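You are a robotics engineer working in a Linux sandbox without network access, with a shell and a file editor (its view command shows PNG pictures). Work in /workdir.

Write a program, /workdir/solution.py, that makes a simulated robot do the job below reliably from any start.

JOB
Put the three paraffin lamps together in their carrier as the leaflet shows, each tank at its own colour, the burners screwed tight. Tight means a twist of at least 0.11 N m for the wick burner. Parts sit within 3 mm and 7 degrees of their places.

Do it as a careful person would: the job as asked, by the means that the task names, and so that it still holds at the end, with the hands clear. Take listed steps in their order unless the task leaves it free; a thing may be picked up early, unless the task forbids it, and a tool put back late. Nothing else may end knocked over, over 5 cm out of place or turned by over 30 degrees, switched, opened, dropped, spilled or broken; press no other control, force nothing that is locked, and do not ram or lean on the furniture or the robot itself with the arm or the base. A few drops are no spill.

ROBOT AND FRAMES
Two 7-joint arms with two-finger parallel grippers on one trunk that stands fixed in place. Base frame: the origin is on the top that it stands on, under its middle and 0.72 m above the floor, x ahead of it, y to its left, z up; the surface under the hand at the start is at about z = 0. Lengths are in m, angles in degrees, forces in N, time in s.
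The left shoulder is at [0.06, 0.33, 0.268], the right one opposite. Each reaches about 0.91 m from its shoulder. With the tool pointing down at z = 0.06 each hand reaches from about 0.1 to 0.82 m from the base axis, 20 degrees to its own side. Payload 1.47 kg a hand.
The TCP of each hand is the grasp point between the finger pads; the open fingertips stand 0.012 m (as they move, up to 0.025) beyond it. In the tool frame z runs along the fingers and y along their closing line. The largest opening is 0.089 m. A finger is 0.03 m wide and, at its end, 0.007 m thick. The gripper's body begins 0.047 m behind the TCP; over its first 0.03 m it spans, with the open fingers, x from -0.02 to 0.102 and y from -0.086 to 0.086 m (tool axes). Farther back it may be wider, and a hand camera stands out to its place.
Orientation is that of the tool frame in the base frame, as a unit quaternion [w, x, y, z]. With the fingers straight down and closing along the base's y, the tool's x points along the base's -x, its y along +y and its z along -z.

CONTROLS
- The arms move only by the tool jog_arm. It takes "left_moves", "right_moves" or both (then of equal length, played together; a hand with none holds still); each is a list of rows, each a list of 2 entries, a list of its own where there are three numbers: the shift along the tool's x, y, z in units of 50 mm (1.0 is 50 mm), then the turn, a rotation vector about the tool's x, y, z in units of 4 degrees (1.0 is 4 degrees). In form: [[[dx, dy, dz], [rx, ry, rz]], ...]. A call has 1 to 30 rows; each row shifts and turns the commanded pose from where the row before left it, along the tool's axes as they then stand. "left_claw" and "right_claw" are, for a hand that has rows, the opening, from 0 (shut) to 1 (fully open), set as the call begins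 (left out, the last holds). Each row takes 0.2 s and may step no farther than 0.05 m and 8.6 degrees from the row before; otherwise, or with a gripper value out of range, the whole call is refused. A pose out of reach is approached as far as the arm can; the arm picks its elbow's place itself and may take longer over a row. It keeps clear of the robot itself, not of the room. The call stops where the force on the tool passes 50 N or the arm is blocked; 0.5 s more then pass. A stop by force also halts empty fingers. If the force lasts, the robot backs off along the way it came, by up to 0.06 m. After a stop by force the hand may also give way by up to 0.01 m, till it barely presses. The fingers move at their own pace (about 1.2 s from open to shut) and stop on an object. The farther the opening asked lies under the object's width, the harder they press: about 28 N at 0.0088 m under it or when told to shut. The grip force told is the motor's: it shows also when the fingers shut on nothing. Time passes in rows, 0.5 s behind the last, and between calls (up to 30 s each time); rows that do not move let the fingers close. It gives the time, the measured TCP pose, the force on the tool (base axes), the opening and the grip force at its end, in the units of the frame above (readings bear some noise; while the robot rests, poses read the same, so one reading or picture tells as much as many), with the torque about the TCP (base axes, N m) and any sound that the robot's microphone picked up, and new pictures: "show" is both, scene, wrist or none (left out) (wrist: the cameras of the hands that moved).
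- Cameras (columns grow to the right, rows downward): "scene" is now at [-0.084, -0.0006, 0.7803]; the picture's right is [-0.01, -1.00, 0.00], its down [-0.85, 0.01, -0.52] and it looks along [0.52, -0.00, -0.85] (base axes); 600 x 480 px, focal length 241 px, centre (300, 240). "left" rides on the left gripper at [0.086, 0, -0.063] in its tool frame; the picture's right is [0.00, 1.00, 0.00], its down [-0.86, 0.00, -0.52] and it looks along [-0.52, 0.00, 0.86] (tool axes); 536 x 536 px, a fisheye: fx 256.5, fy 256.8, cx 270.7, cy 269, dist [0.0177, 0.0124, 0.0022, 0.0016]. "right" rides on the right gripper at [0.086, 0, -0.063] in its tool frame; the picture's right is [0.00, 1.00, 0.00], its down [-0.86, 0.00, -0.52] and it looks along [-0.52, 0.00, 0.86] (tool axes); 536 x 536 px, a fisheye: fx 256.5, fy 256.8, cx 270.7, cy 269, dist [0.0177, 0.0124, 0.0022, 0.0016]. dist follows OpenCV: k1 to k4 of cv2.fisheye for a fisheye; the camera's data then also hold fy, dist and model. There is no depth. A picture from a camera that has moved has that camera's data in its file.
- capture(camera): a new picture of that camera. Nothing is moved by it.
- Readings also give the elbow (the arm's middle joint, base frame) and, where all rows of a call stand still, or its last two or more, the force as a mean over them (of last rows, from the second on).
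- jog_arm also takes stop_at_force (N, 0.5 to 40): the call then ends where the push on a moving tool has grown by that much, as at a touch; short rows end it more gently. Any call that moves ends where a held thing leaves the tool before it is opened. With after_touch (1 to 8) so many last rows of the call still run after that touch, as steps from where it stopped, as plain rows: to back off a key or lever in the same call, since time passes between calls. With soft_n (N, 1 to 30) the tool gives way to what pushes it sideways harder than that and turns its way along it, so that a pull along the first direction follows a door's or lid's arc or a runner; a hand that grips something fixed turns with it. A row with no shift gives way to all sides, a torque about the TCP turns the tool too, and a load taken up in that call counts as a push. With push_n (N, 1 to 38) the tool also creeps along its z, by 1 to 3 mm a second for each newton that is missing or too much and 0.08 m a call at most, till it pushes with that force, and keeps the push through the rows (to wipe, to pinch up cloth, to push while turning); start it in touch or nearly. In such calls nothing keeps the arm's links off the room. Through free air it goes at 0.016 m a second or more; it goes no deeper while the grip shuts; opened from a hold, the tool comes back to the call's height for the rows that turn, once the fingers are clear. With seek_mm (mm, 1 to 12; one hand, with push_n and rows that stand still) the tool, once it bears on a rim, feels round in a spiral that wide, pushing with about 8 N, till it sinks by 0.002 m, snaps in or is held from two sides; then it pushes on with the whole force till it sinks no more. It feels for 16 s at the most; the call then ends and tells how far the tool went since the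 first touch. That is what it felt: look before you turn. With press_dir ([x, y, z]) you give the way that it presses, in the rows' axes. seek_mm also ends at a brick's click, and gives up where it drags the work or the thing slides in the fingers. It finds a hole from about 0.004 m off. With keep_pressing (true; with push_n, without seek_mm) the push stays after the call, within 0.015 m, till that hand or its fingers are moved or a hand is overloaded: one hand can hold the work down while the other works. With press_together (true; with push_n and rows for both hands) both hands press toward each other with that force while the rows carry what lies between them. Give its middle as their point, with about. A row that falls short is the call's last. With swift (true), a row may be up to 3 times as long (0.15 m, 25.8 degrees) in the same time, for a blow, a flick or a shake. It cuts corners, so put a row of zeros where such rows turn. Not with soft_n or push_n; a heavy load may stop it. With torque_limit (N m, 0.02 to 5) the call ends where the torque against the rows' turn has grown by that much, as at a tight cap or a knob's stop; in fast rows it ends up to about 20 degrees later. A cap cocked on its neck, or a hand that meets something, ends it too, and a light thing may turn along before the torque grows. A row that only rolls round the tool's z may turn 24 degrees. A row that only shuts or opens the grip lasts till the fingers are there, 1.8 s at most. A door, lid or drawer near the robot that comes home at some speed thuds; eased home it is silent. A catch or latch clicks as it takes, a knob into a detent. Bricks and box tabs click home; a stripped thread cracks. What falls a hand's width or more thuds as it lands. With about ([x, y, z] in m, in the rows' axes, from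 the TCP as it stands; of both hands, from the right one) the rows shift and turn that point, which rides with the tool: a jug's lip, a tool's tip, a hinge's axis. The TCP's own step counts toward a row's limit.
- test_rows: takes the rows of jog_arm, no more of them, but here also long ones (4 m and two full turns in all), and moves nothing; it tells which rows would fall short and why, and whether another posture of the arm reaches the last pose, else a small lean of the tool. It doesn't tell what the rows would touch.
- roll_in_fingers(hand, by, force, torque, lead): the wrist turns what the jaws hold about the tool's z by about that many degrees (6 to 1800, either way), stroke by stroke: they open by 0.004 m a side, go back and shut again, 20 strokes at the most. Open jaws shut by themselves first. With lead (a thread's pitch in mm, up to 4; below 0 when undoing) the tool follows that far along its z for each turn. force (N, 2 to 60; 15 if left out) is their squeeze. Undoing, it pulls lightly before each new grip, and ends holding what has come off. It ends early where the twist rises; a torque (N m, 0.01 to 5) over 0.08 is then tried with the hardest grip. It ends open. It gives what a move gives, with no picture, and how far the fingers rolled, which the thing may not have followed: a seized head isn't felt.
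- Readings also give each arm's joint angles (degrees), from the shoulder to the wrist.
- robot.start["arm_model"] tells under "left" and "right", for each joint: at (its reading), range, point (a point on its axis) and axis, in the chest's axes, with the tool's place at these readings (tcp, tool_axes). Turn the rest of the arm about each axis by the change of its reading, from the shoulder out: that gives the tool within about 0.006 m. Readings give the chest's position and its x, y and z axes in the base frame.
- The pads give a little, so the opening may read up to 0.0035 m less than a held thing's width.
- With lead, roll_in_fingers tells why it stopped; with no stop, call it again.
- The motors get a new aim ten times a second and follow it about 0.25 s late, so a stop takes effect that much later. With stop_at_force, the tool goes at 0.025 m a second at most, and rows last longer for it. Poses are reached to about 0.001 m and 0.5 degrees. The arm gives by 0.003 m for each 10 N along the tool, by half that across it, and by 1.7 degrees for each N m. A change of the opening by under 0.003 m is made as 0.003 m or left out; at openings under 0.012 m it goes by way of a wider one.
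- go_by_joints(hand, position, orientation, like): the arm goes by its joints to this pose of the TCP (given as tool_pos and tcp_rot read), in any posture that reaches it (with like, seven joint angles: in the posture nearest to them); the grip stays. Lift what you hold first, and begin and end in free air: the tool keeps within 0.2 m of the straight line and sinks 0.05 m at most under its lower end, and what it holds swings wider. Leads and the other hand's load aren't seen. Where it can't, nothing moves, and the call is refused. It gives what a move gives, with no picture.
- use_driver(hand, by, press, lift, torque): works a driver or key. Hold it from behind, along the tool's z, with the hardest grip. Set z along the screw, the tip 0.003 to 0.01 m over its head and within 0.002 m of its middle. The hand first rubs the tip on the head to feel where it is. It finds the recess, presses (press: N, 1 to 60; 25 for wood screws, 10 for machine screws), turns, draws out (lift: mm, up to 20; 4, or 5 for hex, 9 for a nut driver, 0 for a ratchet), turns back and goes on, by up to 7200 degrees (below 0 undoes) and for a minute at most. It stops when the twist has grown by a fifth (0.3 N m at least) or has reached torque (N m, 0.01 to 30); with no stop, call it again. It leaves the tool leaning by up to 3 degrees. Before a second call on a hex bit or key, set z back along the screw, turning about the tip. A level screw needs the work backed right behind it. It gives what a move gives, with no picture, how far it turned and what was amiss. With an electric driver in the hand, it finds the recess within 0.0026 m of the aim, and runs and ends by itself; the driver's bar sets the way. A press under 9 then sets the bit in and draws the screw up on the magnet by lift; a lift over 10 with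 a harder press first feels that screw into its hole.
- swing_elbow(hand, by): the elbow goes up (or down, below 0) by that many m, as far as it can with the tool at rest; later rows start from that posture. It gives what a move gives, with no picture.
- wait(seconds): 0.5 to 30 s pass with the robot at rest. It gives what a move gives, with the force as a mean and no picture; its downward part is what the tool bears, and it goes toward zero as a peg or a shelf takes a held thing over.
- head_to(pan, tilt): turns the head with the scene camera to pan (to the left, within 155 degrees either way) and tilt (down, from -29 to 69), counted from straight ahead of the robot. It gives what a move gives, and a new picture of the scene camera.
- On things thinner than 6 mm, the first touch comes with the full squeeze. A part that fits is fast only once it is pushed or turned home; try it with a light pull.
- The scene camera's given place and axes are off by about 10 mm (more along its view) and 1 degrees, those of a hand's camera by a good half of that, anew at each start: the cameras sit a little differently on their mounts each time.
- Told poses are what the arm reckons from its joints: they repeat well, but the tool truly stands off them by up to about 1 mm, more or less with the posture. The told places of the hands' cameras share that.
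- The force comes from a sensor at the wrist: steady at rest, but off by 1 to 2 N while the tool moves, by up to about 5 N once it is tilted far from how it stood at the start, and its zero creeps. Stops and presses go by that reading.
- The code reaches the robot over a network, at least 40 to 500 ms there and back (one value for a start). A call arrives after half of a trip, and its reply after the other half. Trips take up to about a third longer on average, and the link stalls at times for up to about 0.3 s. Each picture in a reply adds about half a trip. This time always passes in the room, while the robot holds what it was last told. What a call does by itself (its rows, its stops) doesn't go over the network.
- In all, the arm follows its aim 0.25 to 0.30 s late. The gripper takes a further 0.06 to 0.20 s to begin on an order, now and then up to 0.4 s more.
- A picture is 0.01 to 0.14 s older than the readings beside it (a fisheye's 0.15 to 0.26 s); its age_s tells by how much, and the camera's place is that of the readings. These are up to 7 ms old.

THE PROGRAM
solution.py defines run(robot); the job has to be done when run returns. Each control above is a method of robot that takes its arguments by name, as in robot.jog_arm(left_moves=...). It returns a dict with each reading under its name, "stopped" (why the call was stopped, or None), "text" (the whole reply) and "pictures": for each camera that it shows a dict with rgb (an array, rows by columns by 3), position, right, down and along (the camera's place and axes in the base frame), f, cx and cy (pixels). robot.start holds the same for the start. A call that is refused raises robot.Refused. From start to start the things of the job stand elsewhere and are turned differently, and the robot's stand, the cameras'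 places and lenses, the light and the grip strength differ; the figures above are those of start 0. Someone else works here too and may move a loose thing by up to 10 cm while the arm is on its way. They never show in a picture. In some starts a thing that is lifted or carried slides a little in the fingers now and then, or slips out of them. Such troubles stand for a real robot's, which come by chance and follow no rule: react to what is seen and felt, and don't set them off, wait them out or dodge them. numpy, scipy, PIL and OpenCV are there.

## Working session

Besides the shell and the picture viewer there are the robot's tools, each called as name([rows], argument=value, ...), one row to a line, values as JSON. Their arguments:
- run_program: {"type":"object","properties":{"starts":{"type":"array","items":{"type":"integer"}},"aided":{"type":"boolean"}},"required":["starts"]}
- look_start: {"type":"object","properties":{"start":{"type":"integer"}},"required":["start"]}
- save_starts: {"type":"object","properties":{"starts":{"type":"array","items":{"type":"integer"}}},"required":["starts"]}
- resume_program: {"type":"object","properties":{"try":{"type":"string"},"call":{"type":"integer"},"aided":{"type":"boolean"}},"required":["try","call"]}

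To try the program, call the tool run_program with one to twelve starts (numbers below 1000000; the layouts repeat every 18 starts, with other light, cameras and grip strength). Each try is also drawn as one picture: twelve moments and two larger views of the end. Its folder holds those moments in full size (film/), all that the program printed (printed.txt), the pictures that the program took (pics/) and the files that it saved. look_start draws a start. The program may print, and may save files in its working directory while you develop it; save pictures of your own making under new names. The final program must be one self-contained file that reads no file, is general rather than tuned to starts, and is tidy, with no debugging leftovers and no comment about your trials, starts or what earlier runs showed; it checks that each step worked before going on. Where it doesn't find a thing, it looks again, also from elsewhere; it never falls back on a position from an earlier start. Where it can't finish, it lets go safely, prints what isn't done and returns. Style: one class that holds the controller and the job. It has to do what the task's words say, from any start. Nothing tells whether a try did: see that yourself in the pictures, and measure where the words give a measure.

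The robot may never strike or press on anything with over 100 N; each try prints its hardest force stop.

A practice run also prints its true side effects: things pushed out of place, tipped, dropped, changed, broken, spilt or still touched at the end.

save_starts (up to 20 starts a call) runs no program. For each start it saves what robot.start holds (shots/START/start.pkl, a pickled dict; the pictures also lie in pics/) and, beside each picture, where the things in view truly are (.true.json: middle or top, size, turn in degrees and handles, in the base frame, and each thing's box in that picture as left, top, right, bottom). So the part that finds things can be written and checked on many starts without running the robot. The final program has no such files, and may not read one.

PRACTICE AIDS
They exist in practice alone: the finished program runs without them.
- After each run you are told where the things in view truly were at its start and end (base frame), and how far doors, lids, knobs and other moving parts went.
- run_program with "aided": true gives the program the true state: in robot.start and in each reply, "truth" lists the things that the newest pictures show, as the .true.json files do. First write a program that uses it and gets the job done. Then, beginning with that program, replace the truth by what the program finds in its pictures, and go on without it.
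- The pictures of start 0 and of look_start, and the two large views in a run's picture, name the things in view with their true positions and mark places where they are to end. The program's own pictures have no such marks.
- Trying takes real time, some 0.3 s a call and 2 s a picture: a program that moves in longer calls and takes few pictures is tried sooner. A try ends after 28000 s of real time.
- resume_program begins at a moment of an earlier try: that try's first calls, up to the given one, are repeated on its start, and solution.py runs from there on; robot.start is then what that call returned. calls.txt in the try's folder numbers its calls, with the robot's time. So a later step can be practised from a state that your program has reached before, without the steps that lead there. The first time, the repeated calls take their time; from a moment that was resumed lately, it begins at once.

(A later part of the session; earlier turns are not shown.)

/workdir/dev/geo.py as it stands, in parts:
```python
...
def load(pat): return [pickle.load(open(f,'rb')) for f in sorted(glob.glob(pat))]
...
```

```bash
cd /workdir; cat > /tmp/d1.py <<'EOF'
import pickle,glob,numpy as np
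np.set_printoptions(precision=2,suppress=True,linewidth=200)
D=[x for f in sorted(glob.glob('runs/025*/descent.pkl')) for x in pickle.load(open(f,'rb'))]
for v in (1,2,3):
    R=np.array([[np.r_[r[2][:2],r[1]] for r in rec] for w,rec in D if w==v])
    print('variant',v,'mean',R.mean((0,1)),'rms',np.sqrt((R**2).mean((0,1))))
    for lag in (1,2,3): print('  lag',lag,(R[:,lag:]*R[:,:-lag]).mean((0,1))/(R**2).mean((0,1)))
    S=np.cumsum(R,1); print('  cumsum rms foot x',np.sqrt((S[:,:,0]**2).mean(0)),'y',np.sqrt((S[:,:,1]**2).mean(0)))
for w,rec in [d for d in D if d[0]==3][:3]:
    for r in rec: print(r[0],r[1],r[2][:2],r[3])
    print()
EOF
python3 /tmp/d1.py
```

```text
variant 1 mean [-0.01 -0.02 -0.01  0.   -0.  ] rms [0.47 0.47 0.38 0.39 0.46]
  lag 1 [-0.47 -0.29 -0.43 -0.37 -0.56]
  lag 2 [-0.1  -0.19  0.   -0.27  0.18]
  lag 3 [ 0.14 -0.08 -0.1   0.16 -0.13]
  cumsum rms foot x [0.31 0.48 0.43 0.37 0.45 0.55] y [0.41 0.56 0.4  0.58 0.45 0.44]
variant 2 mean [ 0.   -0.    0.   -0.01  0.03] rms [0.5  0.58 0.39 0.42 0.42]
  lag 1 [-0.46 -0.51 -0.6  -0.47 -0.45]
  lag 2 [ 0.03  0.1   0.24  0.1  -0.09]
  lag 3 [-0.13 -0.12 -0.2  -0.13  0.17]
  cumsum rms foot x [0.44 0.37 0.46 0.64 0.62 0.45] y [0.42 0.47 0.53 0.56 0.31 0.57]
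variant 3 mean [ 0.01  0.01 -0.    0.02  0.01] rms [0.52 0.52 0.44 0.41 0.44]
  lag 1 [-0.43 -0.45 -0.48 -0.45 -0.5 ]
  lag 2 [-0.11 -0.15 -0.05 -0.09 -0.01]
  lag 3 [0.05 0.1  0.02 0.07 0.03]
  cumsum rms foot x [0.52 0.54 0.55 0.63 0.51 0.54 0.46 0.6  0.6 ] y [0.42 0.54 0.5  0.51 0.46 0.55 0.47 0.59 0.51]
34 [ 0.77 -0.45 -0.5 ] [ 1.16 -0.55] [ 26.8   2.7  40.2 113.4  -1.7  64.6 -82.6]
31 [-0.61  0.35  0.8 ] [-0.28  0.06] [ 26.8   3.1  40.2 113.7  -1.9  64.  -82.1]
29 [ 0.2  -0.23 -0.3 ] [-0.18 -0.13] [ 26.9   2.9  40.2 114.2  -2.3  63.6 -81.7]
27 [-0.06 -0.08  0.  ] [-0.44  0.02] [ 26.9   3.1  40.3 114.4  -2.4  63.2 -82.1]
25 [-0.2   0.46  0.1 ] [0.77 1.03] [ 26.7   3.   40.1 114.9  -1.7  62.5 -82.3]
23 [ 0.87 -0.27  0.3 ] [ 0.38 -0.55] [ 27.1   3.5  40.3 114.7  -2.9  62.8 -81.6]
21 [-0.43  0.48 -0.7 ] [-0.86  0.39] [ 27.1   3.6  40.2 114.7  -3.   62.7 -81.2]
17 [-0.44  0.25  0.  ] [0.05 0.53] [ 26.8   3.6  40.2 115.6  -2.3  61.4 -82.3]
5 [-0.28 -0.07 -0.1 ] [ 0.   -0.56] [ 27.1   4.8  40.1 116.4  -3.4  60.2 -80.9]

34 [ 0.26 -0.2   0.3 ] [ 0.26 -0.2 ] [  68.2  -31.6  -14.3  144.1   -8.1   66.9 -150.9]
31 [-0.04  0.32  0.7 ] [-0.04  0.32] [  68.2  -31.4  -14.4  144.5   -8.1   66.2 -150.9]
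29 [-0.03  0.1  -0.4 ] [-0.22  0.05] [  68.2  -31.3  -14.4  144.7   -8.2   66.1 -150.9]
27 [ 0.16 -0.03  0.1 ] [ 0.16 -0.03] [  68.2  -31.2  -14.4  145.    -8.2   65.7 -150.9]
25 [-0.12  0.05 -0.2 ] [-0.12  0.05] [  68.2  -31.1  -14.5  145.2   -8.2   65.3 -150.9]
23 [-0.03  0.1   0.  ] [-0.22  0.05] [  68.1  -31.   -14.5  145.5   -8.2   64.9 -150.9]
21 [-0.12  0.05 -0.1 ] [-0.31 -0.  ] [  68.1  -30.9  -14.6  145.8   -8.3   64.5 -150.9]
17 [-0.56  0.02 -0.7 ] [0.15 0.42] [  68.1  -30.4  -14.9  145.9   -7.9   64.1 -150.9]
5 [0.45 0.26 0.9 ] [0.5  0.07] [  68.   -30.   -14.9  147.9   -8.4   61.5 -150.9]

34 [ 0.08 -0.99 -0.3 ] [ 0.08 -0.99] [  68.3  -14.3   -7.4  130.7   -2.1   63.4 -147.8]
31 [0.25 0.72 0.8 ] [-0.09  0.43] [  68.4  -14.    -7.2  131.1   -2.3   62.8 -148. ]
29 [ 0.04  0.48 -0.4 ] [0.48 0.4 ] [  68.3  -13.7   -7.4  131.    -1.8   62.9 -147.9]
27 [-0.05 -0.95  0.3 ] [-0.54 -0.67] [  68.2  -14.2   -7.4  131.9   -2.1   61.8 -147.9]
25 [ 0.15  0.89 -1.  ] [-0.13  0.41] [  68.3  -13.7   -7.1  131.5   -2.2   62.1 -147.5]
23 [-0.12 -0.64  0.6 ] [ 0.51 -0.68] [  68.2  -13.4   -7.4  131.8   -1.8   61.8 -148.1]
21 [-0.6 -0.  -0.5] [-0.37  0.68] [  68.2  -13.5   -7.5  132.2   -1.5   61.  -148.3]
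17 [0.4  0.46 0.6 ] [0.31 0.03] [  68.3  -13.2   -7.1  132.7   -2.2   60.5 -148.1]
5 [ 0.24  0.14 -0.2 ] [-0.04 -0.35] [  68.1  -12.5   -7.1  134.    -2.1   58.5 -147.7]
```

```bash
cd /workdir; wc -l src/*.py; diff -rq src /tmp/src021; cat src/a_head.py src/b_shapes.py
```

```text
  133 src/a_head.py
  283 src/b_shapes.py
  308 src/c_motion.py
  276 src/d_vision.py
  155 src/e_job.py
  129 src/f_plan.py
  299 src/g_job.py
 1583 total
"""Assemble three paraffin lamps in their carrier with two arms and their wrist cameras.

Poses are 4 x 4 matrices in the base frame, lengths are in metres and angles in radians unless
a name says otherwise. A part's frame has its origin in the middle of its foot and z along its axis.
"""
import contextlib
import functools
import itertools
import math
from types import SimpleNamespace as Record

import cv2
import numpy as np
from scipy import ndimage
from scipy.sparse.csgraph import dijkstra
from scipy.spatial import ConvexHull, cKDTree
from scipy.spatial.transform import Rotation

HANDS = ("left", "right")
OTHER = {"left": "right", "right": "left"}
FULL_OPENING = 0.089
PARKED = np.radians([90, -8, -88, 68, 0, 110])
UP = np.array([0.0, 0.0, 1.0])
DOWNWARD = np.diag([-1.0, 1.0, -1.0, 1.0])


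def shift(x=0.0, y=0.0, z=0.0):
    pose = np.eye(4)
    pose[:3, 3] = x, y, z
    return pose


def turn(axis, degrees):
    pose = np.eye(4)
    pose[:3, :3] = Rotation.from_euler(axis, degrees, degrees=True).as_matrix()
    return pose


def nudge(step):
    """The pose made of a shift and a rotation vector."""
    pose = shift(*step[:3])
    pose[:3, :3] = Rotation.from_rotvec(step[3:6]).as_matrix()
    return pose


def invert(pose):
    return np.linalg.inv(pose)


def apply(pose, points):
    return np.asarray(points) @ pose[:3, :3].T + pose[:3, 3]


def unit(vectors):
    return vectors / np.maximum(np.linalg.norm(vectors, axis=-1, keepdims=True), 1e-12)


def angle(a, b):
    """Degrees between two directions."""
    return np.degrees(np.arccos(np.clip(np.sum(unit(a) * unit(b), -1), -1, 1)))


def heading(vector):
    return math.degrees(math.atan2(vector[1], vector[0]))


def blend(start, end, share):
    """The pose part way along the straight line and the shortest turn between two poses."""
    pose = start @ nudge(np.r_[0, 0, 0, share * Rotation.from_matrix(start[:3, :3].T @ end[:3, :3]).as_rotvec()])
    pose[:3, 3] += share * (end[:3, 3] - start[:3, 3])
    return pose


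def box(x, y, z, colour=None, bevel=0.0):
    """A box between the given limits."""
    low, high = np.array([x, y, z], float).T
    half = (high - low) / 2
    corners = [signs * (half - bevel * cut) for signs in itertools.product((-1, 1), repeat=3) for cut in 1 - np.eye(3)]
    return Record(pose=shift(*(low + high) / 2), half=half, round=False, colour=colour, corners=np.array(corners))


def rod(profile, colour=None):
    """A body turned about the z axis from pairs of radius and height."""
    radii, heights = np.array(profile, float).T
    middle, around = (heights[0] + heights[-1]) / 2, np.linspace(0, 2 * np.pi, 28, endpoint=False)
    corners = [(1.004 * r * math.cos(a), 1.004 * r * math.sin(a), z - middle) for r, z in profile for a in around]
    return Record(pose=shift(z=middle), half=np.array([radii.max(), radii.max(), heights[-1] - middle]), round=True,
                  colour=colour, corners=np.array(corners))


def tube(radius, z0, z1, colour=None):
    return rod([(radius, z0), (radius, z1)], colour)


def placed(pose, solids):
    return [Record(**{**vars(solid), "pose": pose @ solid.pose}) for solid in solids]


def distance(points, solids, limit=0.1):
    """Signed distance from points to the nearest solid, not told beyond the limit."""
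    flat = np.ascontiguousarray(points.reshape(-1, 3).T, np.float32)
    best = np.full(flat.shape[1], float(limit))
    poses, halves = np.array([solid.pose for solid in solids]), np.array([solid.half for solid in solids])
    middles, reaches = poses[:, :3, 3], np.einsum("nab,nb->na", np.abs(poses[:, :3, :3]), halves) + limit
    for i in np.flatnonzero(np.all((middles - reaches < flat.max(1)) & (middles + reaches > flat.min(1)), 1)):
        offsets = flat - np.float32(middles[i, :, None])
        near = np.flatnonzero(np.all(np.abs(offsets) < np.float32(reaches[i, :, None]), 0))
        local = np.abs(poses[i, :3, :3].T @ offsets[:, near])
        if solids[i].round:
            local[0], local[1] = np.hypot(local[0], local[1]), -1.0
        local -= halves[i, :, None]
        best[near] = np.minimum(best[near], np.linalg.norm(np.maximum(local, 0), axis=0) + np.minimum(local.max(0), 0))
    return best.reshape(points.shape[:-1])


def fingertip(opening):
    """How far the fingertips stand beyond the TCP at this opening."""
    return math.sqrt(0.055 ** 2 - (0.035465 - (FULL_OPENING - opening) / 2) ** 2) - 0.030


def gripper_balls(opening):
    """Rows of x, y, z and radius that fill the gripper, in the tool frame."""
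    tip, half, wide = fingertip(opening), opening / 2, 0.0563 + 0.356 * opening
    side = [(x, half + 0.0035, tip - z, 0.0035)
            for x in (-0.0125, -0.006, 0, 0.006, 0.0125) for z in (0.0035, 0.011, 0.019, 0.027, 0.035)]
    side += [(x, half + 0.0065, tip - z, 0.006) for x in (-0.004, 0.004) for z in (0.015, 0.025, 0.035)]
    side += [(0, y, z, 0.015) for y, z in np.linspace((half + 0.007, tip - 0.052), (wide - 0.014, -0.058), 3)]
    side += [(0.006, 0.028, z, 0.031) for z in (-0.076, -0.1, -0.125)]
    side += [(-0.032, 0.015, -0.1, 0.028), (0, 0.045, -0.16, 0.016)]
    middle = [(0.006, 0, -0.076, 0.029), (0, 0, -0.15, 0.047), (0.093, 0, -0.072, 0.022), (0.093, 0, -0.085, 0.022),
              (0.068, 0, -0.1, 0.012), (0.048, 0, -0.113, 0.012)]
    side = np.array(side)
    return np.vstack([side, side * [1, -1, 1, 1], middle])


PAINTS = ("red", "green", "blue")
COLOURS = (*PAINTS, "brass", "copper", "black", "white", "board", "glass", "rim", None)
WOOD_TINT = (0.15, 0.0, -0.24)
POCKETS = {"red": 0.096, "green": 0.0, "blue": -0.096}
SLOTS = (-0.088, 0.0, 0.088)
BITES = ((0.008, 0), (0.002, 0), (0.004, 0.007), (0.004, -0.007), (0.008, 0.01), (0.008, -0.01))
SHAPES = {
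    **{paint + " tank": [
        box((-0.0267, 0.0267), (-0.0267, 0.0267), (0, 0.04), paint, 0.0023), tube(0.012, 0.04, 0.046, "brass"),
        tube(0.0075, 0.046, 0.0461, "black"), box((0.027, 0.0374), (-0.0098, 0.0098), (0.02, 0.04), "brass"),
        box((0.0292, 0.0348), (-0.0052, 0.0052), (0.04, 0.0401), "black")] for paint in PAINTS},
    "burner": [tube(0.0027, 0, 0.0203, "white"), tube(0.0065, 0.0203, 0.027, "brass"), tube(0.0119, 0.027, 0.035, "brass"),
               tube(0.0211, 0.035, 0.0464, "brass"), tube(0.004, 0.0464, 0.057, "brass"), tube(0.0031, 0.057, 0.06, "black")],
    "dome": [rod([(0.0131, 0), (0.0131, 0.0194), (0.0088, 0.0251)], "copper"), tube(0.0056, 0.0251, 0.0252, "black")],
    "reflector": [box((-0.0008, 0.0008), (-0.0049, 0.0049), (0, 0.042), "brass"),
                  *placed(shift(z=0.0665) @ turn("y", 90), [tube(0.0261, -0.0015, 0.0015), tube(0.0264, 0, 0.0001, "rim")])],
    "fallen reflector": [box((-0.0008, 0.0008), (-0.0049, 0.0049), (0, 0.042), "brass"),
                         *placed(shift(z=0.0665) @ turn("y", 90), [tube(0.0261, -0.0015, 0.0015, "white")])],
    "chimney": [rod([(0.0182, 0), (0.0187, 0.011)], "glass"),
                rod([(0.0187, 0.011), (0.022, 0.025), (0.0228, 0.035), (0.0223, 0.041), (0.02, 0.051), (0.0156, 0.066)], "glass"),
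                rod([(0.0156, 0.066), (0.0148, 0.096)], "glass"), tube(0.0136, 0.096, 0.0961, "rim")],
    "carrier": [box((-0.05, 0.05), (-0.15, 0.15), (0, 0.0283)),
                *[box((-0.03, 0.03), (y - 0.004, y + 0.004), (0.028, 0.052)) for y in (-0.141, 0.141)],
                *[box((-0.0484, -0.0372), (y - 0.029, y + 0.029), (0.0283, 0.0285), paint) for paint, y in POCKETS.items()]],
    "leaflet": [box((0, 0.195), (-0.21, 0.21), (0, 0.001), "white"),
                *placed(turn("y", 29), [box((0, 0.002), (-0.21, 0.21), (0, 0.305), "white"),
                                        box((0.002, 0.06), (-0.2, 0.2), (0.04, 0.26))])],
    "rack": [box((-0.128, 0.128), (-0.051, 0.153), (0, 0.008), "board"), box((-0.12, 0.12), (-0.02, 0.02), (0, 0.038)),
             *[solid for x in SLOTS for solid in placed(shift(x), [tube(0.007, 0.038, 0.0381, "black")])]],
    "rail": [box((-0.127, 0.127), (-0.029, 0.173), (0, 0.008), "board"), box((-0.121, 0.121), (-0.016, 0.016), (0, 0.026))],
    "room": [box((-2, 2), (-2, 2), (-1, 0)), box((-2, 2), (-1, -0.62), (0, 0.25)), box((-2, 2), (-1, -0.595), (0.222, 0.25)),
             box((-2, 2), (-1, -0.635), (0, 0.6)), box((-2, 2), (-1, -0.665), (0, 2)),
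             box((-2, -0.39), (-1, -0.46), (0, 2)), box((0.48, 2), (-1, -0.46), (0, 2))],
    "stand": [tube(0.055, 0, 0.1), box((-0.12, 0.088), (-0.04, 0.04), (0.08, 0.125)),
              box((-0.25, -0.04), (-0.08, 0.08), (0.68, 0.9)),
              *placed(shift(0.005, 0, 0.11) @ turn("y", -13), [tube(0.03, 0, 0.7)]),
              *[solid for y in (-0.33, 0.33) for solid in placed(shift(0.06, y), [
                  tube(0.066, 0, 0.012), tube(0.048, 0, 0.15), box((-0.11, 0), (-0.03, 0.03), (0, 0.06))])]],
}
# The colour and blob size by which a part is spotted, the height of its middle, the tilts at which it can come to rest,
# and the likeness that is enough to believe in it.
LOOKS = {
    **{paint + " tank": Record(colour=paint, size=0.022, middle=0.022, tilts=(0, 90, 160), enough=0.5) for paint in PAINTS},
    "burner": Record(colour="brass", size=0.013, middle=0.04, tilts=(0, 62, 148), enough=0.32),
    "dome": Record(colour="copper", size=0.009, middle=0.012, tilts=(0, 90, 180), enough=0.5),
    "chimney": Record(colour="glass", size=0.012, middle=0.04, tilts=(0, 98), enough=0.42),
    "reflector": Record(colour="white", size=0.018, middle=0.0665, tilts=(90,), enough=0.2),
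}
# The steps in the leaflet's order. A part's seat is given on the carrier or on its tank. It enters that by so much,
# and is pushed with so many newtons till the slack or less is left.
STEPS = {
    "tank": Record(spins=2, seat=shift(-0.0045, 0, 0.014), entry=0.0145, push=12, slack=0.005),
    "burner": Record(spins=18, seat=shift(z=0.019), entry=0.027, push=5, slack=0.012),
    "dome": Record(spins=18, seat=shift(z=0.057), entry=0.022, push=4, slack=0.004),
    "reflector": Record(spins=2, seat=shift(0.032, 0, 0.022), entry=0.018, push=5, slack=0.009),
    "chimney": Record(spins=18, seat=shift(z=0.057), entry=0.025, push=4, slack=0.004),
}


def hold(width, middle, frame=DOWNWARD, pitches=(20, 140), bites=BITES, cost=0.0, press=0.0):
    """A way to hold a part across a width, with the tool in a frame at the middle of that width.

    The tool may pitch by so much for a seat and for a stopover. A bite tells how deep the middle lies between the fingers
    and how far to their side. The hand comes lower by the press, so that the fingers slide on the table.
    """
    return Record(width=width, middle=middle, frame=frame, pitches=pitches, bites=bites, cost=cost, press=press)


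HOLDS = {
    "tank": (hold(0.0541, (0, 0, 0.029)), hold(0.0641, (0.005, 0, 0.029), turn("z", 90) @ DOWNWARD, cost=2)),
    "burner": (hold(0.0422, (0, 0, 0.042), pitches=(70, 140)),
               hold(0.0114, (0, 0, 0.0407), DOWNWARD @ turn("x", 90) @ shift(z=-0.0211), (-1, 10), BITES[:1], cost=10)),
    "dome": (hold(0.0269, (0, 0, 0.0185)),),
    "reflector": (hold(0.003, (0, 0, 0.068), turn("z", 90) @ DOWNWARD, (50, -1)),
                  hold(0.0522, (0, 0, 0.0665), DOWNWARD, (70, 90), ((-0.001, 0.0125), (-0.001, -0.0125)), 8, 0.002)),
    "chimney": (hold(0.0296, (0, 0, 0.083)),),
}
HOVER = 0.06
SPARE = 0.01
TIGHTENING = 0.16
THREAD_DEGREES = 600
RETAKES = 6
CELL = 0.004
FLOOR_PLAN = np.stack(np.meshgrid(np.arange(-0.16, 0.8, CELL), np.arange(-0.84, 0.84, CELL), indexing="ij"), -1)


@functools.cache
def mesh(kind):
    """Face planes of a shape's convex pieces, and points along their edges with the two faces that meet there."""
    planes, starts, rows = [], [], []
    for solid in SHAPES[kind]:
        hull = ConvexHull(apply(solid.pose, solid.corners))
        faces, index = np.unique(hull.equations.round(7), axis=0, return_inverse=True)
        starts.append(len(planes))
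        planes.extend(faces)
        spacing = max(0.002, solid.half.max() / 20)
        for face, (triangle, neighbours) in enumerate(zip(hull.simplices, hull.neighbors)):
            for k, neighbour in enumerate(neighbours):
                if solid.colour and index[face] < index[neighbour]:
                    a, b = hull.points[np.delete(triangle, k)]
                    count = max(round(np.linalg.norm(b - a) / spacing), int(solid.round))
                    rows += [(*(a + (b - a) * (i + 0.5) / count), *(b - a), *solid.pose[:3, 3], starts[-1] + index[face],
                              starts[-1] + index[neighbour], COLOURS.index(solid.colour)) for i in range(count)]
    rows, tips = np.reshape(rows, (-1, 12)), np.vstack([apply(s.pose, s.corners) for s in SHAPES[kind]])
    return Record(planes=np.array(planes), starts=starts, colours=np.array([COLOURS.index(s.colour) for s in SHAPES[kind]]),
                  points=rows[:, :3], along=rows[:, 3:6], middles=rows[:, 6:9], faces=rows[:, 9:11].astype(int),
                  colour=rows[:, 11].astype(int), corners=tips, radius=np.linalg.norm(tips, axis=1).max())


def depths(kind, eye, rays):
    """How far rays from the eye run before they enter each piece of a shape, all in the shape's frame."""
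    shape = mesh(kind)
    toward = rays @ shape.planes[:, :3].T + 1e-12
    reach = -(shape.planes[:, :3] @ eye + shape.planes[:, 3]) / toward
    enter = np.maximum.reduceat(np.where(toward < 0, reach, 0), shape.starts, 1)
    leave = np.minimum.reduceat(np.where(toward > 0, reach, np.inf), shape.starts, 1)
    return np.where(enter < leave, enter, np.inf)


def outline(kind, eye):
    """Points of a shape's colour borders as seen from the eye, with their outward directions and colours."""
    shape = mesh(kind)
    facing = (shape.planes[:, :3] @ eye + shape.planes[:, 3] > 0)[shape.faces]
    on = facing[:, 0] != facing[:, 1]
    points, colours = shape.points[on], shape.colour[on]
    outward = unit(np.cross(points - eye, shape.along[on]))
    outward *= np.sign(np.sum(outward * (points - shape.middles[on]), 1, keepdims=True))
    beside = depths(kind, eye, unit(points + 0.0004 * outward - eye))
    nearest = beside.min(1)
    merged = np.isfinite(nearest) & (shape.colours[beside.argmin(1)] == colours)
    keep = ~merged & (nearest > np.linalg.norm(points - eye, axis=1) - 0.001)
    untinted = np.where(colours == COLOURS.index("glass"), 0.0027, 0)[:, None]
    return (points - untinted * outward)[keep], outward[keep], colours[keep]


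def project(view, points):
    """Pixels at which a fisheye view shows these points."""
    local = (np.asarray(points) - view.pose[:3, 3]) @ view.pose[:3, :3]
    radius = np.hypot(local[..., 0], local[..., 1])
    off_axis = np.minimum(np.arctan2(radius, local[..., 2]), 1.6)
    bent = off_axis * np.polyval(view.lens, off_axis ** 2)
    return local[..., :2] * (bent / np.maximum(radius, 1e-12))[..., None] * view.focal + view.centre


def sample(image, pixels):
    """Interpolated values of an image at a two-dimensional array of pixels."""
    return cv2.remap(image, pixels.astype(np.float32), None, cv2.INTER_LINEAR) / np.float32(255)


def ramp(values, low, high):
    return np.clip((values - low) / (high - low), 0, 1)


def ridges(image, width):
    """How far an image stands out in lines and spots narrower than so many pixels."""
    return cv2.morphologyEx(image, cv2.MORPH_TOPHAT, np.ones((width, width), np.uint8))


def colour_cast(rgb):
    """How much more red, green and blue than wood has the wooden things in a picture show."""
    levels = np.log(rgb[::4, ::4].reshape(-1, 3) + 8.0)
    tints = levels - levels[:, 1:2]
    wooden = (tints[:, 0] > -0.05) & (tints[:, 0] < 0.6) & (tints[:, 2] < -0.1) & (tints[:, 2] > -0.8) & (levels[:, 1] > 4.3)
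    return np.exp(np.median(np.vstack([tints[wooden] - WOOD_TINT, np.zeros(3)]), 0))


def colour_maps(rgb):
    """How much each pixel looks like each of the COLOURS."""
    soft = cv2.GaussianBlur(rgb.astype(np.float32), (0, 0), 0.7)
    red, green, blue = np.log(soft + 8).transpose(2, 0, 1)
    u, v, light = red - green, green - blue, soft.max(2)
    cool, hue = -u - 0.5 * v, cv2.GaussianBlur(ramp(0.5 * v - u, -0.2, 0.2), (0, 0), 1)
    maps = {
        "red": ramp(u - 1.4 * np.maximum(v, 0), 0.2, 0.6),
        "green": ramp(np.minimum(-u, 3 * v), 0, 0.35),
        "blue": ramp(-v - 0.3 * u, -0.04, 0.3),
        "brass": np.maximum(ramp(v - 0.3 * np.maximum(u - 0.3, 0), 0.34, 0.7),
                            ramp(v - u, 0.13, 0.3) * ramp(u, -0.08, 0) * ramp(light, 130, 190)),
        "copper": ramp(np.minimum(np.minimum(u - 0.1, 1.6 * v), u - 0.5 * v + 0.15), 0.2, 0.5),
        "black": ramp(light, 100, 30),
        "white": ramp(cool, -0.2, -0.05) * ramp(light, 40, 80),
        "board": 1 - hue,
        "glass": hue,
        "rim": ramp(ridges(cool, 9), 0.02, 0.3) * ramp(light, 30, 60),
    }
    return np.array([255 * maps[colour] for colour in COLOURS[:-1]], np.uint8)


def find_borders(view, points, outward, colours, reach):
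    """Look across each outline point, as far as the reach, for the border of its colour.

    Gives the outward offsets in pixels, how clear each border is, and the metres that a pixel spans there.
    """
    pixel = np.linalg.norm(points - view.pose[:3, 3], axis=1) / view.focal[0]
    span = int(2 * max(reach / pixel.mean(), 1.5))
    steps = np.arange(-span - 8, span + 9) / 2
    at = project(view, points)
    across = at[:, None] + steps[:, None] * (project(view, points + outward * pixel[:, None]) - at)[:, None]
    height, width = view.rgb.shape[:2]
    level = sample(view.maps.reshape(-1, width), np.clip(across, 0, height - 1) + np.outer(colours, [0, height])[:, None])
    rgb = sample(view.rgb, across)
    sharp = np.linalg.norm(rgb[:, 6:-10] - rgb[:, 10:-6], axis=2)
    drop = np.maximum(level[:, 4:-12], level[:, 6:-10]) - np.minimum(level[:, 10:-6], level[:, 12:-4])
    clear = ramp(drop, 0, np.where(colours == COLOURS.index("board"), 0.12, 0.6)[:, None])
    response = clear * sharp / (sharp + 0.5)
    faint, line = colours == COLOURS.index("glass"), colours == COLOURS.index("rim")
    response[faint] = np.maximum(level[faint, :-16] - level[faint, 16:], 0)
    response[line] = level[line, 8:-8]
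    clear[faint], clear[line] = ramp(response[faint], 0, 0.12), ramp(response[line], 0, 0.25)
    steps, rows = steps[8:-8], np.arange(len(points))
    peak = (response * (1 - 2 * (steps / span) ** 2)).argmax(1)
    weights = np.maximum(response - 0.5 * response[rows, peak, None], 0) * (np.abs(steps - steps[peak, None]) < 2.1)
    return weights @ steps / (weights.sum(1) + 1e-9), clear[rows, peak], pixel


def peaks(score, count, apart):
    """The highest cells of a score over the floor plan, as rows of x and y."""
    tops = np.argwhere((score == ndimage.maximum_filter(score, int(2 * apart / CELL) + 1)) & (score > 0))
    return FLOOR_PLAN[tuple(tops[np.argsort(-score[tuple(tops.T)])[:count]].T)]


def patch_mean(plan, x, y, yaw):
    """For each cell of a plan, its mean over a rectangle that is given in a frame turned by the yaw."""
    size = int(1.5 * np.abs([x, y]).max() / CELL)
    cells = np.stack(np.meshgrid(*[np.arange(-size, size + 1) * CELL] * 2, indexing="ij"), -1) @ turn("z", yaw)[:2, :2]
    inside = np.all((cells >= [x[0], y[0]]) & (cells <= [x[1], y[1]]), 2)
    return cv2.filter2D(plan, -1, inside / inside.sum(), borderType=cv2.BORDER_CONSTANT)


def resting_poses(kind, spot, ground):
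    """Ways in which a part may stand or lie with its middle over a spot."""
    look, square = LOOKS[kind], kind.endswith("tank")
    for lean in look.tilts:
        for yaw in range(0, 360, 30 if square or lean % 180 else 360):
            for spin in (90, 180, 270) if square and lean else (0,):
                pose = shift(*spot) @ turn("z", yaw) @ turn("y", lean) @ turn("z", spin) @ shift(z=-look.middle)
                yield shift(z=ground - apply(pose, mesh(kind).corners)[:, 2].min()) @ pose


def middle(part):
    return apply(part.pose, UP * LOOKS[part.kind].middle)


def corners(thing):
    return apply(thing.pose, mesh(thing.kind).corners)


def family(kind):
    return kind.split()[-1]


def tilt(pose):
    return angle(pose[:3, 2], UP)


def level(pose):
    """The upright pose with the same origin and heading."""
    return shift(*pose[:3, 3]) @ turn("z", heading(pose[:3, 0]))


def spins(kind):
    """Turns about its axis under which a part fits its seat alike."""
    count = 1 if family(kind) == "tank" else STEPS[kind].spins
    return [turn("z", 360 * i / count) for i in range(count)]


def is_at(part, pose, reach=0.003, degrees=7.0):
    offset = invert(pose) @ part.pose
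    facing = {"tank": offset[0, 0], "reflector": abs(offset[0, 0])}.get(family(part.kind), 1)
    return np.linalg.norm(offset[:3, 3]) < reach and min(offset[2, 2], facing) > math.cos(math.radians(degrees))


def grips(kind, way, pitch, bite):
    """Tool poses, in a part's frame, that hold it in this way."""
    count, (depth, aside) = STEPS[family(kind)].spins, bite
    return [shift(*way.middle) @ turn("z", 360 * i / count) @ way.frame @ turn("y", pitch)
            @ shift(aside, 0, depth - fingertip(way.width)) for i in range(count)]


class Stuck(Exception):
    """The job can't go on."""
```

```bash
cd /workdir; cat src/d_vision.py
```

```text
    # Seeing

    def told_mount(self, hand):
        """The pose of a wrist camera in the tool frame, as the start tells it."""
        picture = self.reading["pictures"][hand]
        axes = np.array([picture["right"], picture["down"], picture["along"]]).T
        return invert(self.tool(hand)) @ nudge(np.r_[picture["position"], Rotation.from_matrix(axes).as_rotvec()])

    def make_view(self, hand, picture):
        """A wrist picture with its camera, its colour maps and how far it sees past the robot itself."""
        rgb = np.ascontiguousarray(picture["rgb"], np.uint8)
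        self.casts[hand] = [*self.casts[hand], colour_cast(rgb)][:6]
        view = Record(hand=hand, tool=self.tool(hand), pose=self.tool(hand) @ self.mounts[hand],
                      lens=np.r_[picture["dist"][::-1], 1], focal=np.array([picture["f"], picture["fy"]]),
                      centre=np.array([picture["cx"], picture["cy"]]), rgb=rgb,
                      maps=colour_maps((rgb + 8.0) / np.median(self.casts[hand], 0) - 8),
                      robot=np.vstack([self.robot_balls(h, self.joints(h)) for h in HANDS]))
        self.shade(view)
        return view

    @staticmethod
    def shade(view):
        rows, columns = view.rgb.shape[:2]
        view.coverage = None
        view.range = np.zeros((rows, columns), np.float32)
        cv2.circle(view.range, (columns // 2, rows // 2), int(0.53 * columns), 9.0, -1)
        view.range[:5] = view.range[-5:] = view.range[:, :5] = view.range[:, -5:] = 0
        offsets, radii = view.robot[:, :3] - view.pose[:3, 3], view.robot[:, 3]
        lengths = np.linalg.norm(offsets, axis=1)
        across = unit(np.cross(offsets, view.pose[:3, 0]))
        around = np.linspace(0, 2 * np.pi, 16, endpoint=False)[:, None, None]
        rims = offsets + 1.2 * radii[:, None] * (np.cos(around) * across + np.sin(around) * np.cross(unit(offsets), across))
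        pixels = project(view, rims + view.pose[:3, 3]).round().astype(np.int32)
        shown = (lengths > 1.5 * radii) & (angle(offsets, view.pose[:3, 2]) < 85)
        for i in sorted(np.flatnonzero(shown), key=lambda i: -lengths[i]):
            cv2.fillConvexPoly(view.range, pixels[:, i].copy(), float(lengths[i]))

    def is_visible(self, view, points, without=()):
        """Which points a view shows, past the robot and the other things."""
        eye = view.pose[:3, 3]
        lengths, rays = np.linalg.norm(points - eye, axis=1), unit(points - eye)
        column, row = np.clip(project(view, points).round().astype(int), 0, len(view.range) - 1).T
        visible = lengths < view.range[row, column]
        for thing in self.things:
            if thing.kind != "room" and not any(thing is other for other in without):
                away = thing.pose[:3, 3] - eye
                near = np.flatnonzero(visible & (away @ away - (rays @ away) ** 2 < mesh(thing.kind).radius ** 2))
                if len(near):
                    hits = depths(thing.kind, -away @ thing.pose[:3, :3], rays[near] @ thing.pose[:3, :3])
                    visible[near] = hits.min(1) > lengths[near] - 0.002
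        return visible

    def borders(self, thing, pose, views, reach):
        """For each view, the visible outline of a thing at this pose and the borders found near it."""
        shape = "fallen reflector" if thing.kind == "reflector" and abs(pose[2, 0]) > 0.7 else thing.kind
        for view in views:
            points, outward, colours = outline(shape, apply(invert(pose), view.pose[:3, 3]))
            points, outward = apply(pose, points), outward @ pose[:3, :3].T
            seen = self.is_visible(view, points, [thing]) if len(points) else []
            if np.sum(seen) > 5:
                points, outward, colours = points[seen], outward[seen], colours[seen]
                yield view, points, outward, colours, *find_borders(view, points, outward, colours, reach)

    def likeness(self, thing, pose, views, missed=20.0, granted=0.0):
        """The share of a thing's visible outline that the views bear out, with so many points missed or granted before."""
        found, total = granted, missed + granted
        for *_, colours, offsets, clear, _ in self.borders(thing, pose, views, 0.002):
            faint = colours == COLOURS.index("glass")
            found += np.sum(clear * np.exp(-(offsets / np.where(faint, 4, 1.3)) ** 2) * np.where(faint, 0.5, 1))
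            total += np.sum(np.where(faint, 0.5, 1))
        return found / max(total, 1.0)

    def fit(self, thing, pose, views, spread, reaches, pivot=None, calibrate=None):
        """Refine a pose until the thing's outline lies on the borders in the views.

        The spread tells how far the pose may be off, in millimetres along and degrees about the axes of the pivot.
        With a hand to calibrate, the place of its camera is refined along with it. The last unknown is a common
        swelling of the outline, so that blur isn't taken for nearness.
        """
        if pivot is None:
            pivot = shift(*apply(pose, UP * LOOKS[thing.kind].middle) if thing.kind in LOOKS else pose[:3, 3])
        prior = np.r_[np.multiply(spread, np.repeat([0.001, np.pi / 180], 3)), np.repeat([0.008, 0.012], 3), 0.5] ** -2.0
        first, moved = invert(pivot) @ pose, np.zeros(13)
        for reach in reaches:
            rows = []
            for view, points, outward, colours, offsets, clear, pixel in self.borders(thing, pose, views, reach / 1000):
                slopes = [np.c_[outward @ frame[:3, :3], np.cross(points - frame[:3, 3], outward) @ frame[:3, :3]]
                          for frame in (shift(*(pivot[:3, :3] @ moved[:3])) @ pivot, view.pose)]
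                noise = pixel * np.where(colours == COLOURS.index("glass"), 5, 1)
                rows.append(np.c_[slopes[0], slopes[1] * -float(view.hand == calibrate), pixel, offsets * pixel, clear, noise])
            if not rows:
                break
            rows = np.vstack(rows)
            slopes, (misses, clear, noise), step = rows[:, :13], rows[:, 13:].T, np.zeros(13)
            for tolerance in (0.5, 0.3, 0.15):
                outlier = (misses - slopes @ step) / (tolerance * reach / 1000 + 0.4 * noise)
                weighted = slopes.T * clear / (3 * noise * (1 + outlier ** 2)) ** 2
                step = np.linalg.solve(weighted @ slopes + np.diag(prior), weighted @ misses - prior * moved)
            moved[:12] += step[:12]
            pose = pivot @ nudge(moved) @ first
            if calibrate:
                self.mounts[calibrate] = self.mounts[calibrate] @ nudge(step[6:])
                for view in views:
                    view.pose = view.tool @ self.mounts[view.hand]
        return pose

    def best_fit(self, thing, poses, views, spread, reach=10, favour=0.0):
        """The likeness and the refined pose of the best of several guesses, of which the first may be favoured."""
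        guesses = [(pose, favour * (i == 0)) for i, pose in enumerate(poses)]
        for keep, reaches in ((5, (reach, 0.7 * reach)), (2, (5, 4, 3)), (1, (2, 1.5, 1))):
            guesses = [(self.fit(thing, pose, views, spread, reaches), bonus) for pose, bonus in guesses]
            guesses.sort(key=lambda guess: -self.likeness(thing, guess[0], views, 150 * len(views)) - guess[1])
            del guesses[keep:]
        return self.likeness(thing, guesses[0][0], views), guesses[0][0]

    def views_of(self, point, views, count=3):
        """The nearest views that show a point."""
        def remoteness(view):
            probes = np.asarray(point) + 0.02 * np.array([[1, 0, 0], [0, 1, 0], [-1, 0, 0], [0, -1, 0]])
            fixed = [thing for thing in self.things if thing.kind not in ("leaflet", "stand")]
            return np.linalg.norm(point - view.pose[:3, 3]) + 0.3 * np.sum(~self.is_visible(view, probes, fixed))
        ranked = sorted(((remoteness(view), i) for i, view in enumerate(views)))
        return [views[i] for far, i in ranked[:count] if far < 0.9]

    def from_above(self, views, colour, height):
        """How much of a colour the views see at one height over each cell of the floor plan, and how well they see it."""
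        points = np.dstack([FLOOR_PLAN, np.full(FLOOR_PLAN.shape[:2], height)])
        total, weights = np.zeros((2, *points.shape[:2]), np.float32)
        for view in views:
            if view.coverage is None:
                eye, coarse = view.pose[:3, 3], (points * [1, 1, 0] + 0.03 * UP)[1::3, 1::3]
                small = [thing for thing in self.things if thing.kind not in ("leaflet", "stand")]
                seen = self.is_visible(view, coarse.reshape(-1, 3), small).reshape(coarse.shape[:2])
                seen &= self.on_table(eye + (coarse - eye) * eye[2] / (eye[2] - 0.03))
                view.coverage = seen * (1 + (np.linalg.norm(coarse - eye, axis=2) / 0.35) ** 2) ** -3
            weight = cv2.resize(view.coverage, points.shape[1::-1])
            total += weight * sample(view.maps[COLOURS.index(colour)], project(view, points))
            weights += weight
        return total / (weights + 1e-6), ramp(weights, 0.003, 0.02)

    def on_table(self, points):
        if self.room.pose is None:
            return np.ones(points.shape[:-1], bool)
        return np.all(np.abs(apply(invert(self.room.pose), points)[..., :2] - [0.05, 0]) < [0.395, 0.595], -1)

    def find_carrier(self, views):
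        """The carrier's pose from its three coloured strips, or None."""
        found = []
        for view in views:
            plans = [np.multiply(*self.from_above([view], paint, 0.0285)) for paint in PAINTS]
            scores = np.array([sum(np.minimum(patch_mean(plan, (-0.052, -0.034), (y - 0.029, y + 0.029), yaw), 0.5)
                                   - patch_mean(plan, (-0.07, -0.016), (y - 0.04, y + 0.04), yaw)
                                   for plan, y in zip(plans, POCKETS.values())) for yaw in range(-40, 41, 8)])
            yaw, *cell = np.unravel_index(scores.argmax(), scores.shape)
            guess = shift(*FLOOR_PLAN[tuple(cell)]) @ turn("z", 8 * yaw - 40)
            likeness, pose = self.best_fit(self.carrier, [guess], [view], [10, 10, 0.3, 0.1, 0.1, 5])
            if likeness > 0.25 and scores.max() > 0.35:
                found.append((np.linalg.norm(pose[:3, 3] - view.pose[:3, 3]) - likeness, pose))
        return min(found, key=lambda pair: pair[0])[1] if found else None

    def locate_board(self, board, views):
        """Find the rack or the rail on its side of the table, by its board's reddish hue. Tells whether the views show it."""
        hue, seen = self.from_above(views, "board", 0.008)
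        hue -= np.median(np.r_[hue[seen > 0.5], 0.5])
        leftward = apply(invert(self.room.pose), np.dstack([FLOOR_PLAN, 0 * hue]))[..., 1]
        plan = seen * np.clip(hue - 0.07, -0.07, 0.07) * (np.abs(hue - 0.1) < 0.3) * (np.abs(leftward) > 0.16)
        slab, bests = SHAPES[board.kind][0], []
        limits = slab.pose[:2, 3, None] + np.outer(slab.half[:2], [-1, 1])
        for yaw in heading(self.room.pose[:3, 0]) + np.arange(-30, 31, 3):
            score = patch_mean(plan, *limits, yaw) - 0.8 * patch_mean(plan, *(limits + [-0.03, 0.03]), yaw)
            score *= leftward * (1 if board is self.rack else -1) > 0.15
            bests.append((score.max(), shift(*FLOOR_PLAN.reshape(-1, 2)[score.argmax()]) @ turn("z", yaw)))
        known = board.pose is not None
        guesses = [board.pose] * known + [pose for _, pose in sorted(bests, key=lambda best: -best[0])[:5]]
        close = self.views_of(apply(guesses[0], [0, 0.05, 0.04]), views, 5)
        likeness, pose = self.best_fit(board, guesses, close, [10, 10, 0.1, 0.1, 0.1, 5], 15, 0.06 * known)
        if not known or likeness > max(0.35, self.likeness(board, board.pose, close) + 0.1):
            board.pose = pose
        return likeness > 0.35

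    def ground(self, spot):
        """The height of the table, board or carrier under a spot."""
        eye = np.r_[spot[:2], 1.0]
        return max(1 - depths(t.kind, apply(invert(t.pose), eye), -t.pose[2:3, :3]).min()
                   for t in self.things if t.kind in ("room", "carrier", "rack", "rail"))

    def identify(self, part, poses, views):
        """Give a part the likeliest of some poses, squared up where it stands upright or lies flat."""
        favour = 0.04 * (part.kind == "reflector" and part.pose is not None)
        part.likeness, part.pose = self.best_fit(part, poses, views, [8, 8, 4, 8, 8, 15], favour=favour)
        spot, is_round, reaches = middle(part), len(spins(part.kind)) > 2, (5, 3, 2, 1.5, 1)
        if part.kind == "reflector" and abs(part.pose[2, 0]) > 0.997:
            ground = max(self.ground(point) for point in (corners(part)[::7] + 2 * spot) / 3)
            flats = resting_poses(part.kind, spot[:2], ground if abs(spot[2] - ground) < 0.006 else spot[2] - 0.0015)
            flat = max(flats, key=lambda pose: pose[:3, 2] @ part.pose[:3, 2])
            flat = shift(*spot[:2]) @ turn("z", heading(part.pose[:3, 2]) - heading(flat[:3, 2])) @ shift(*-spot[:2]) @ flat
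            part.pose = self.fit(part, flat, views, [3, 3, 0.01, 0.01, 0.01, 3], reaches)
        elif tilt(part.pose) < (30 if is_round else 4):
            upright = shift(*spot - UP * LOOKS[part.kind].middle) @ turn("z", 0 if is_round else heading(part.pose[:3, 0]))
            upright = self.fit(part, upright, views, [3, 3, 2, 0.01, 0.01, 0.01 if is_round else 3], reaches)
            if tilt(part.pose) < 4 or part.kind == "burner" or self.likeness(part, upright, views) > part.likeness - 0.02:
                part.pose = upright
        if is_round and tilt(part.pose) > 1:
            part.pose = part.pose @ turn("z", heading(part.pose[2, :2]))
        return part

    def identify_in_slot(self, part, views):
        """Measure a reflector in the rail. It can tip a little there, and the rail may have been shifted."""
        foot = level(part.pose)
        kept = self.fit(part, foot, views, [1, 1, 0.1, 0.1, 1.5, 1], (4, 3, 2, 1.5, 1), foot)
        shifted = self.fit(part, foot, views, [6, 6, 0.1, 0.1, 1.5, 3], (16, 12, 9, 6, 4, 3, 2, 1.5, 1), foot)
        fits = [(self.likeness(part, pose, views), pose) for pose in (kept, shifted)]
        part.likeness, part.pose = fits[int(fits[0][0] < 0.72 * fits[1][0])]
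        return part

    def stands_upright(self, seat, view):
        """Whether the bright edge of a seated reflector, seen from straight above, lies over its foot."""
        shine = 255 * cv2.GaussianBlur(ramp(ridges(view.rgb.min(2).astype(np.float32), 13), 25, 120), (0, 0), 1.3)
        around = np.radians(np.arange(-60, 61, 4))
        edge, leans = 0.0261 * np.c_[0 * around, np.sin(around), np.cos(around)] + 0.0665 * UP, np.arange(-6, 7)
        bright = sample(shine, project(view, [apply(seat @ turn("y", lean), edge) for lean in leans])).mean(1)
        return bright[np.abs(leans) < 2].max() > max(0.1, 0.5 * bright[np.abs(leans) > 2].max())

    def blobs(self, kind, views, count):
        """Points where the views show a patch of about the size and colour of a part."""
        look, spots = LOOKS[kind], []
        for height in {"burner": (0.022, 0.055), "reflector": (0.004,)}.get(kind, (0.7 * look.middle + 0.005,)):
            plan, seen = self.from_above(views, look.colour, height)
            if kind in ("chimney", "reflector"):
                tinted = [s for t in self.things if t.kind in ("carrier", "leaflet") for s in placed(t.pose, SHAPES[t.kind])]
                seen *= distance(np.dstack([FLOOR_PLAN, 0 * plan + 0.01]), tinted) > 0.012
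                for other in self.things:
                    if family(other.kind) in ("tank", "burner"):
                        seen *= np.linalg.norm(FLOOR_PLAN - middle(other)[:2], axis=2) > 0.018 + 1.7 * LOOKS[other.kind].size
            near, wide = [ndimage.gaussian_filter(plan * seen, size) / (ndimage.gaussian_filter(seen, size) + 1e-6)
                          for size in (look.size / CELL, 2.5 * look.size / CELL)]
            spots += [np.r_[spot, height] for spot in peaks(seen * (near - wide - 0.01), count, 0.02)]
        return spots

    def find_parts(self, kind, views, count):
        """Parts of a kind that the views show and that aren't known yet, the likeliest first."""
        found, others = [], [thing for thing in self.things if thing.kind in LOOKS]
        for spot in self.blobs(kind, views, count):
            close = self.views_of(spot, views)
            if close and all(np.linalg.norm(middle(other)[:2] - spot[:2]) > 0.015 for other in others):
                grounds = [0.011 if spot[2] > 0.05 else 0.004] + [ground for ground in [self.ground(spot)] if ground > 0.02]
                poses = [pose for ground in grounds for pose in resting_poses(kind, spot[:2], ground)
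                         if kind != "burner" or (tilt(pose) < 4) == (ground == 0.011)]
                found.append(self.identify(Record(kind=kind, pose=None, tries=0), poses, close))
        if kind == "reflector":
            found += [self.identify_in_slot(part, self.views_of(middle(part), views)) for part in self.slotted_reflectors()]
        for part in found:
            part.likeness -= self.doubt(part)
        found.sort(key=lambda part: -part.likeness)
        return [part for i, part in enumerate(found) if part.likeness > LOOKS[kind].enough
                and all(np.linalg.norm(middle(part) - middle(other)) > 0.025 for other in found[:i] + others)]

    def find_in_seat(self, place, views):
        """A list with the part, if the views show one, that has fallen into a seat which counts as free."""
        seat = self.seat(place)
        part = Record(kind=place.kind, pose=seat, tries=0)
        close = self.views_of(middle(part), views)
        if any(other.kind == part.kind and is_at(other, seat, 0.02, 90) for other in self.things):
            return []
        part = self.identify_in_slot(part, close) if part.kind == "reflector" else self.identify(part, [seat], close)
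        return [part] if part.likeness - self.doubt(part) > LOOKS[part.kind].enough and is_at(part, seat, 0.012, 20) else []

    def doubt(self, part):
        """By how much to lower the likeness of a part that is new: where it lies oddly, or wasn't found before from close by."""
        outside = corners(part)[:, 2].min() < -0.01 or not self.on_table(middle(part))
        mistaken = sum(other.kind == part.kind and np.linalg.norm(middle(other) - middle(part)) < 0.02 for other in self.phantoms)
        return 0.25 * (part.kind in ("chimney", "reflector") and tilt(part.pose) > 45) + 0.3 * outside + 0.12 * mistaken

    def slotted_reflectors(self):
        return [Record(kind="reflector", pose=self.rail.pose @ shift(x, 0, 0.008), tries=0) for x in SLOTS]
```

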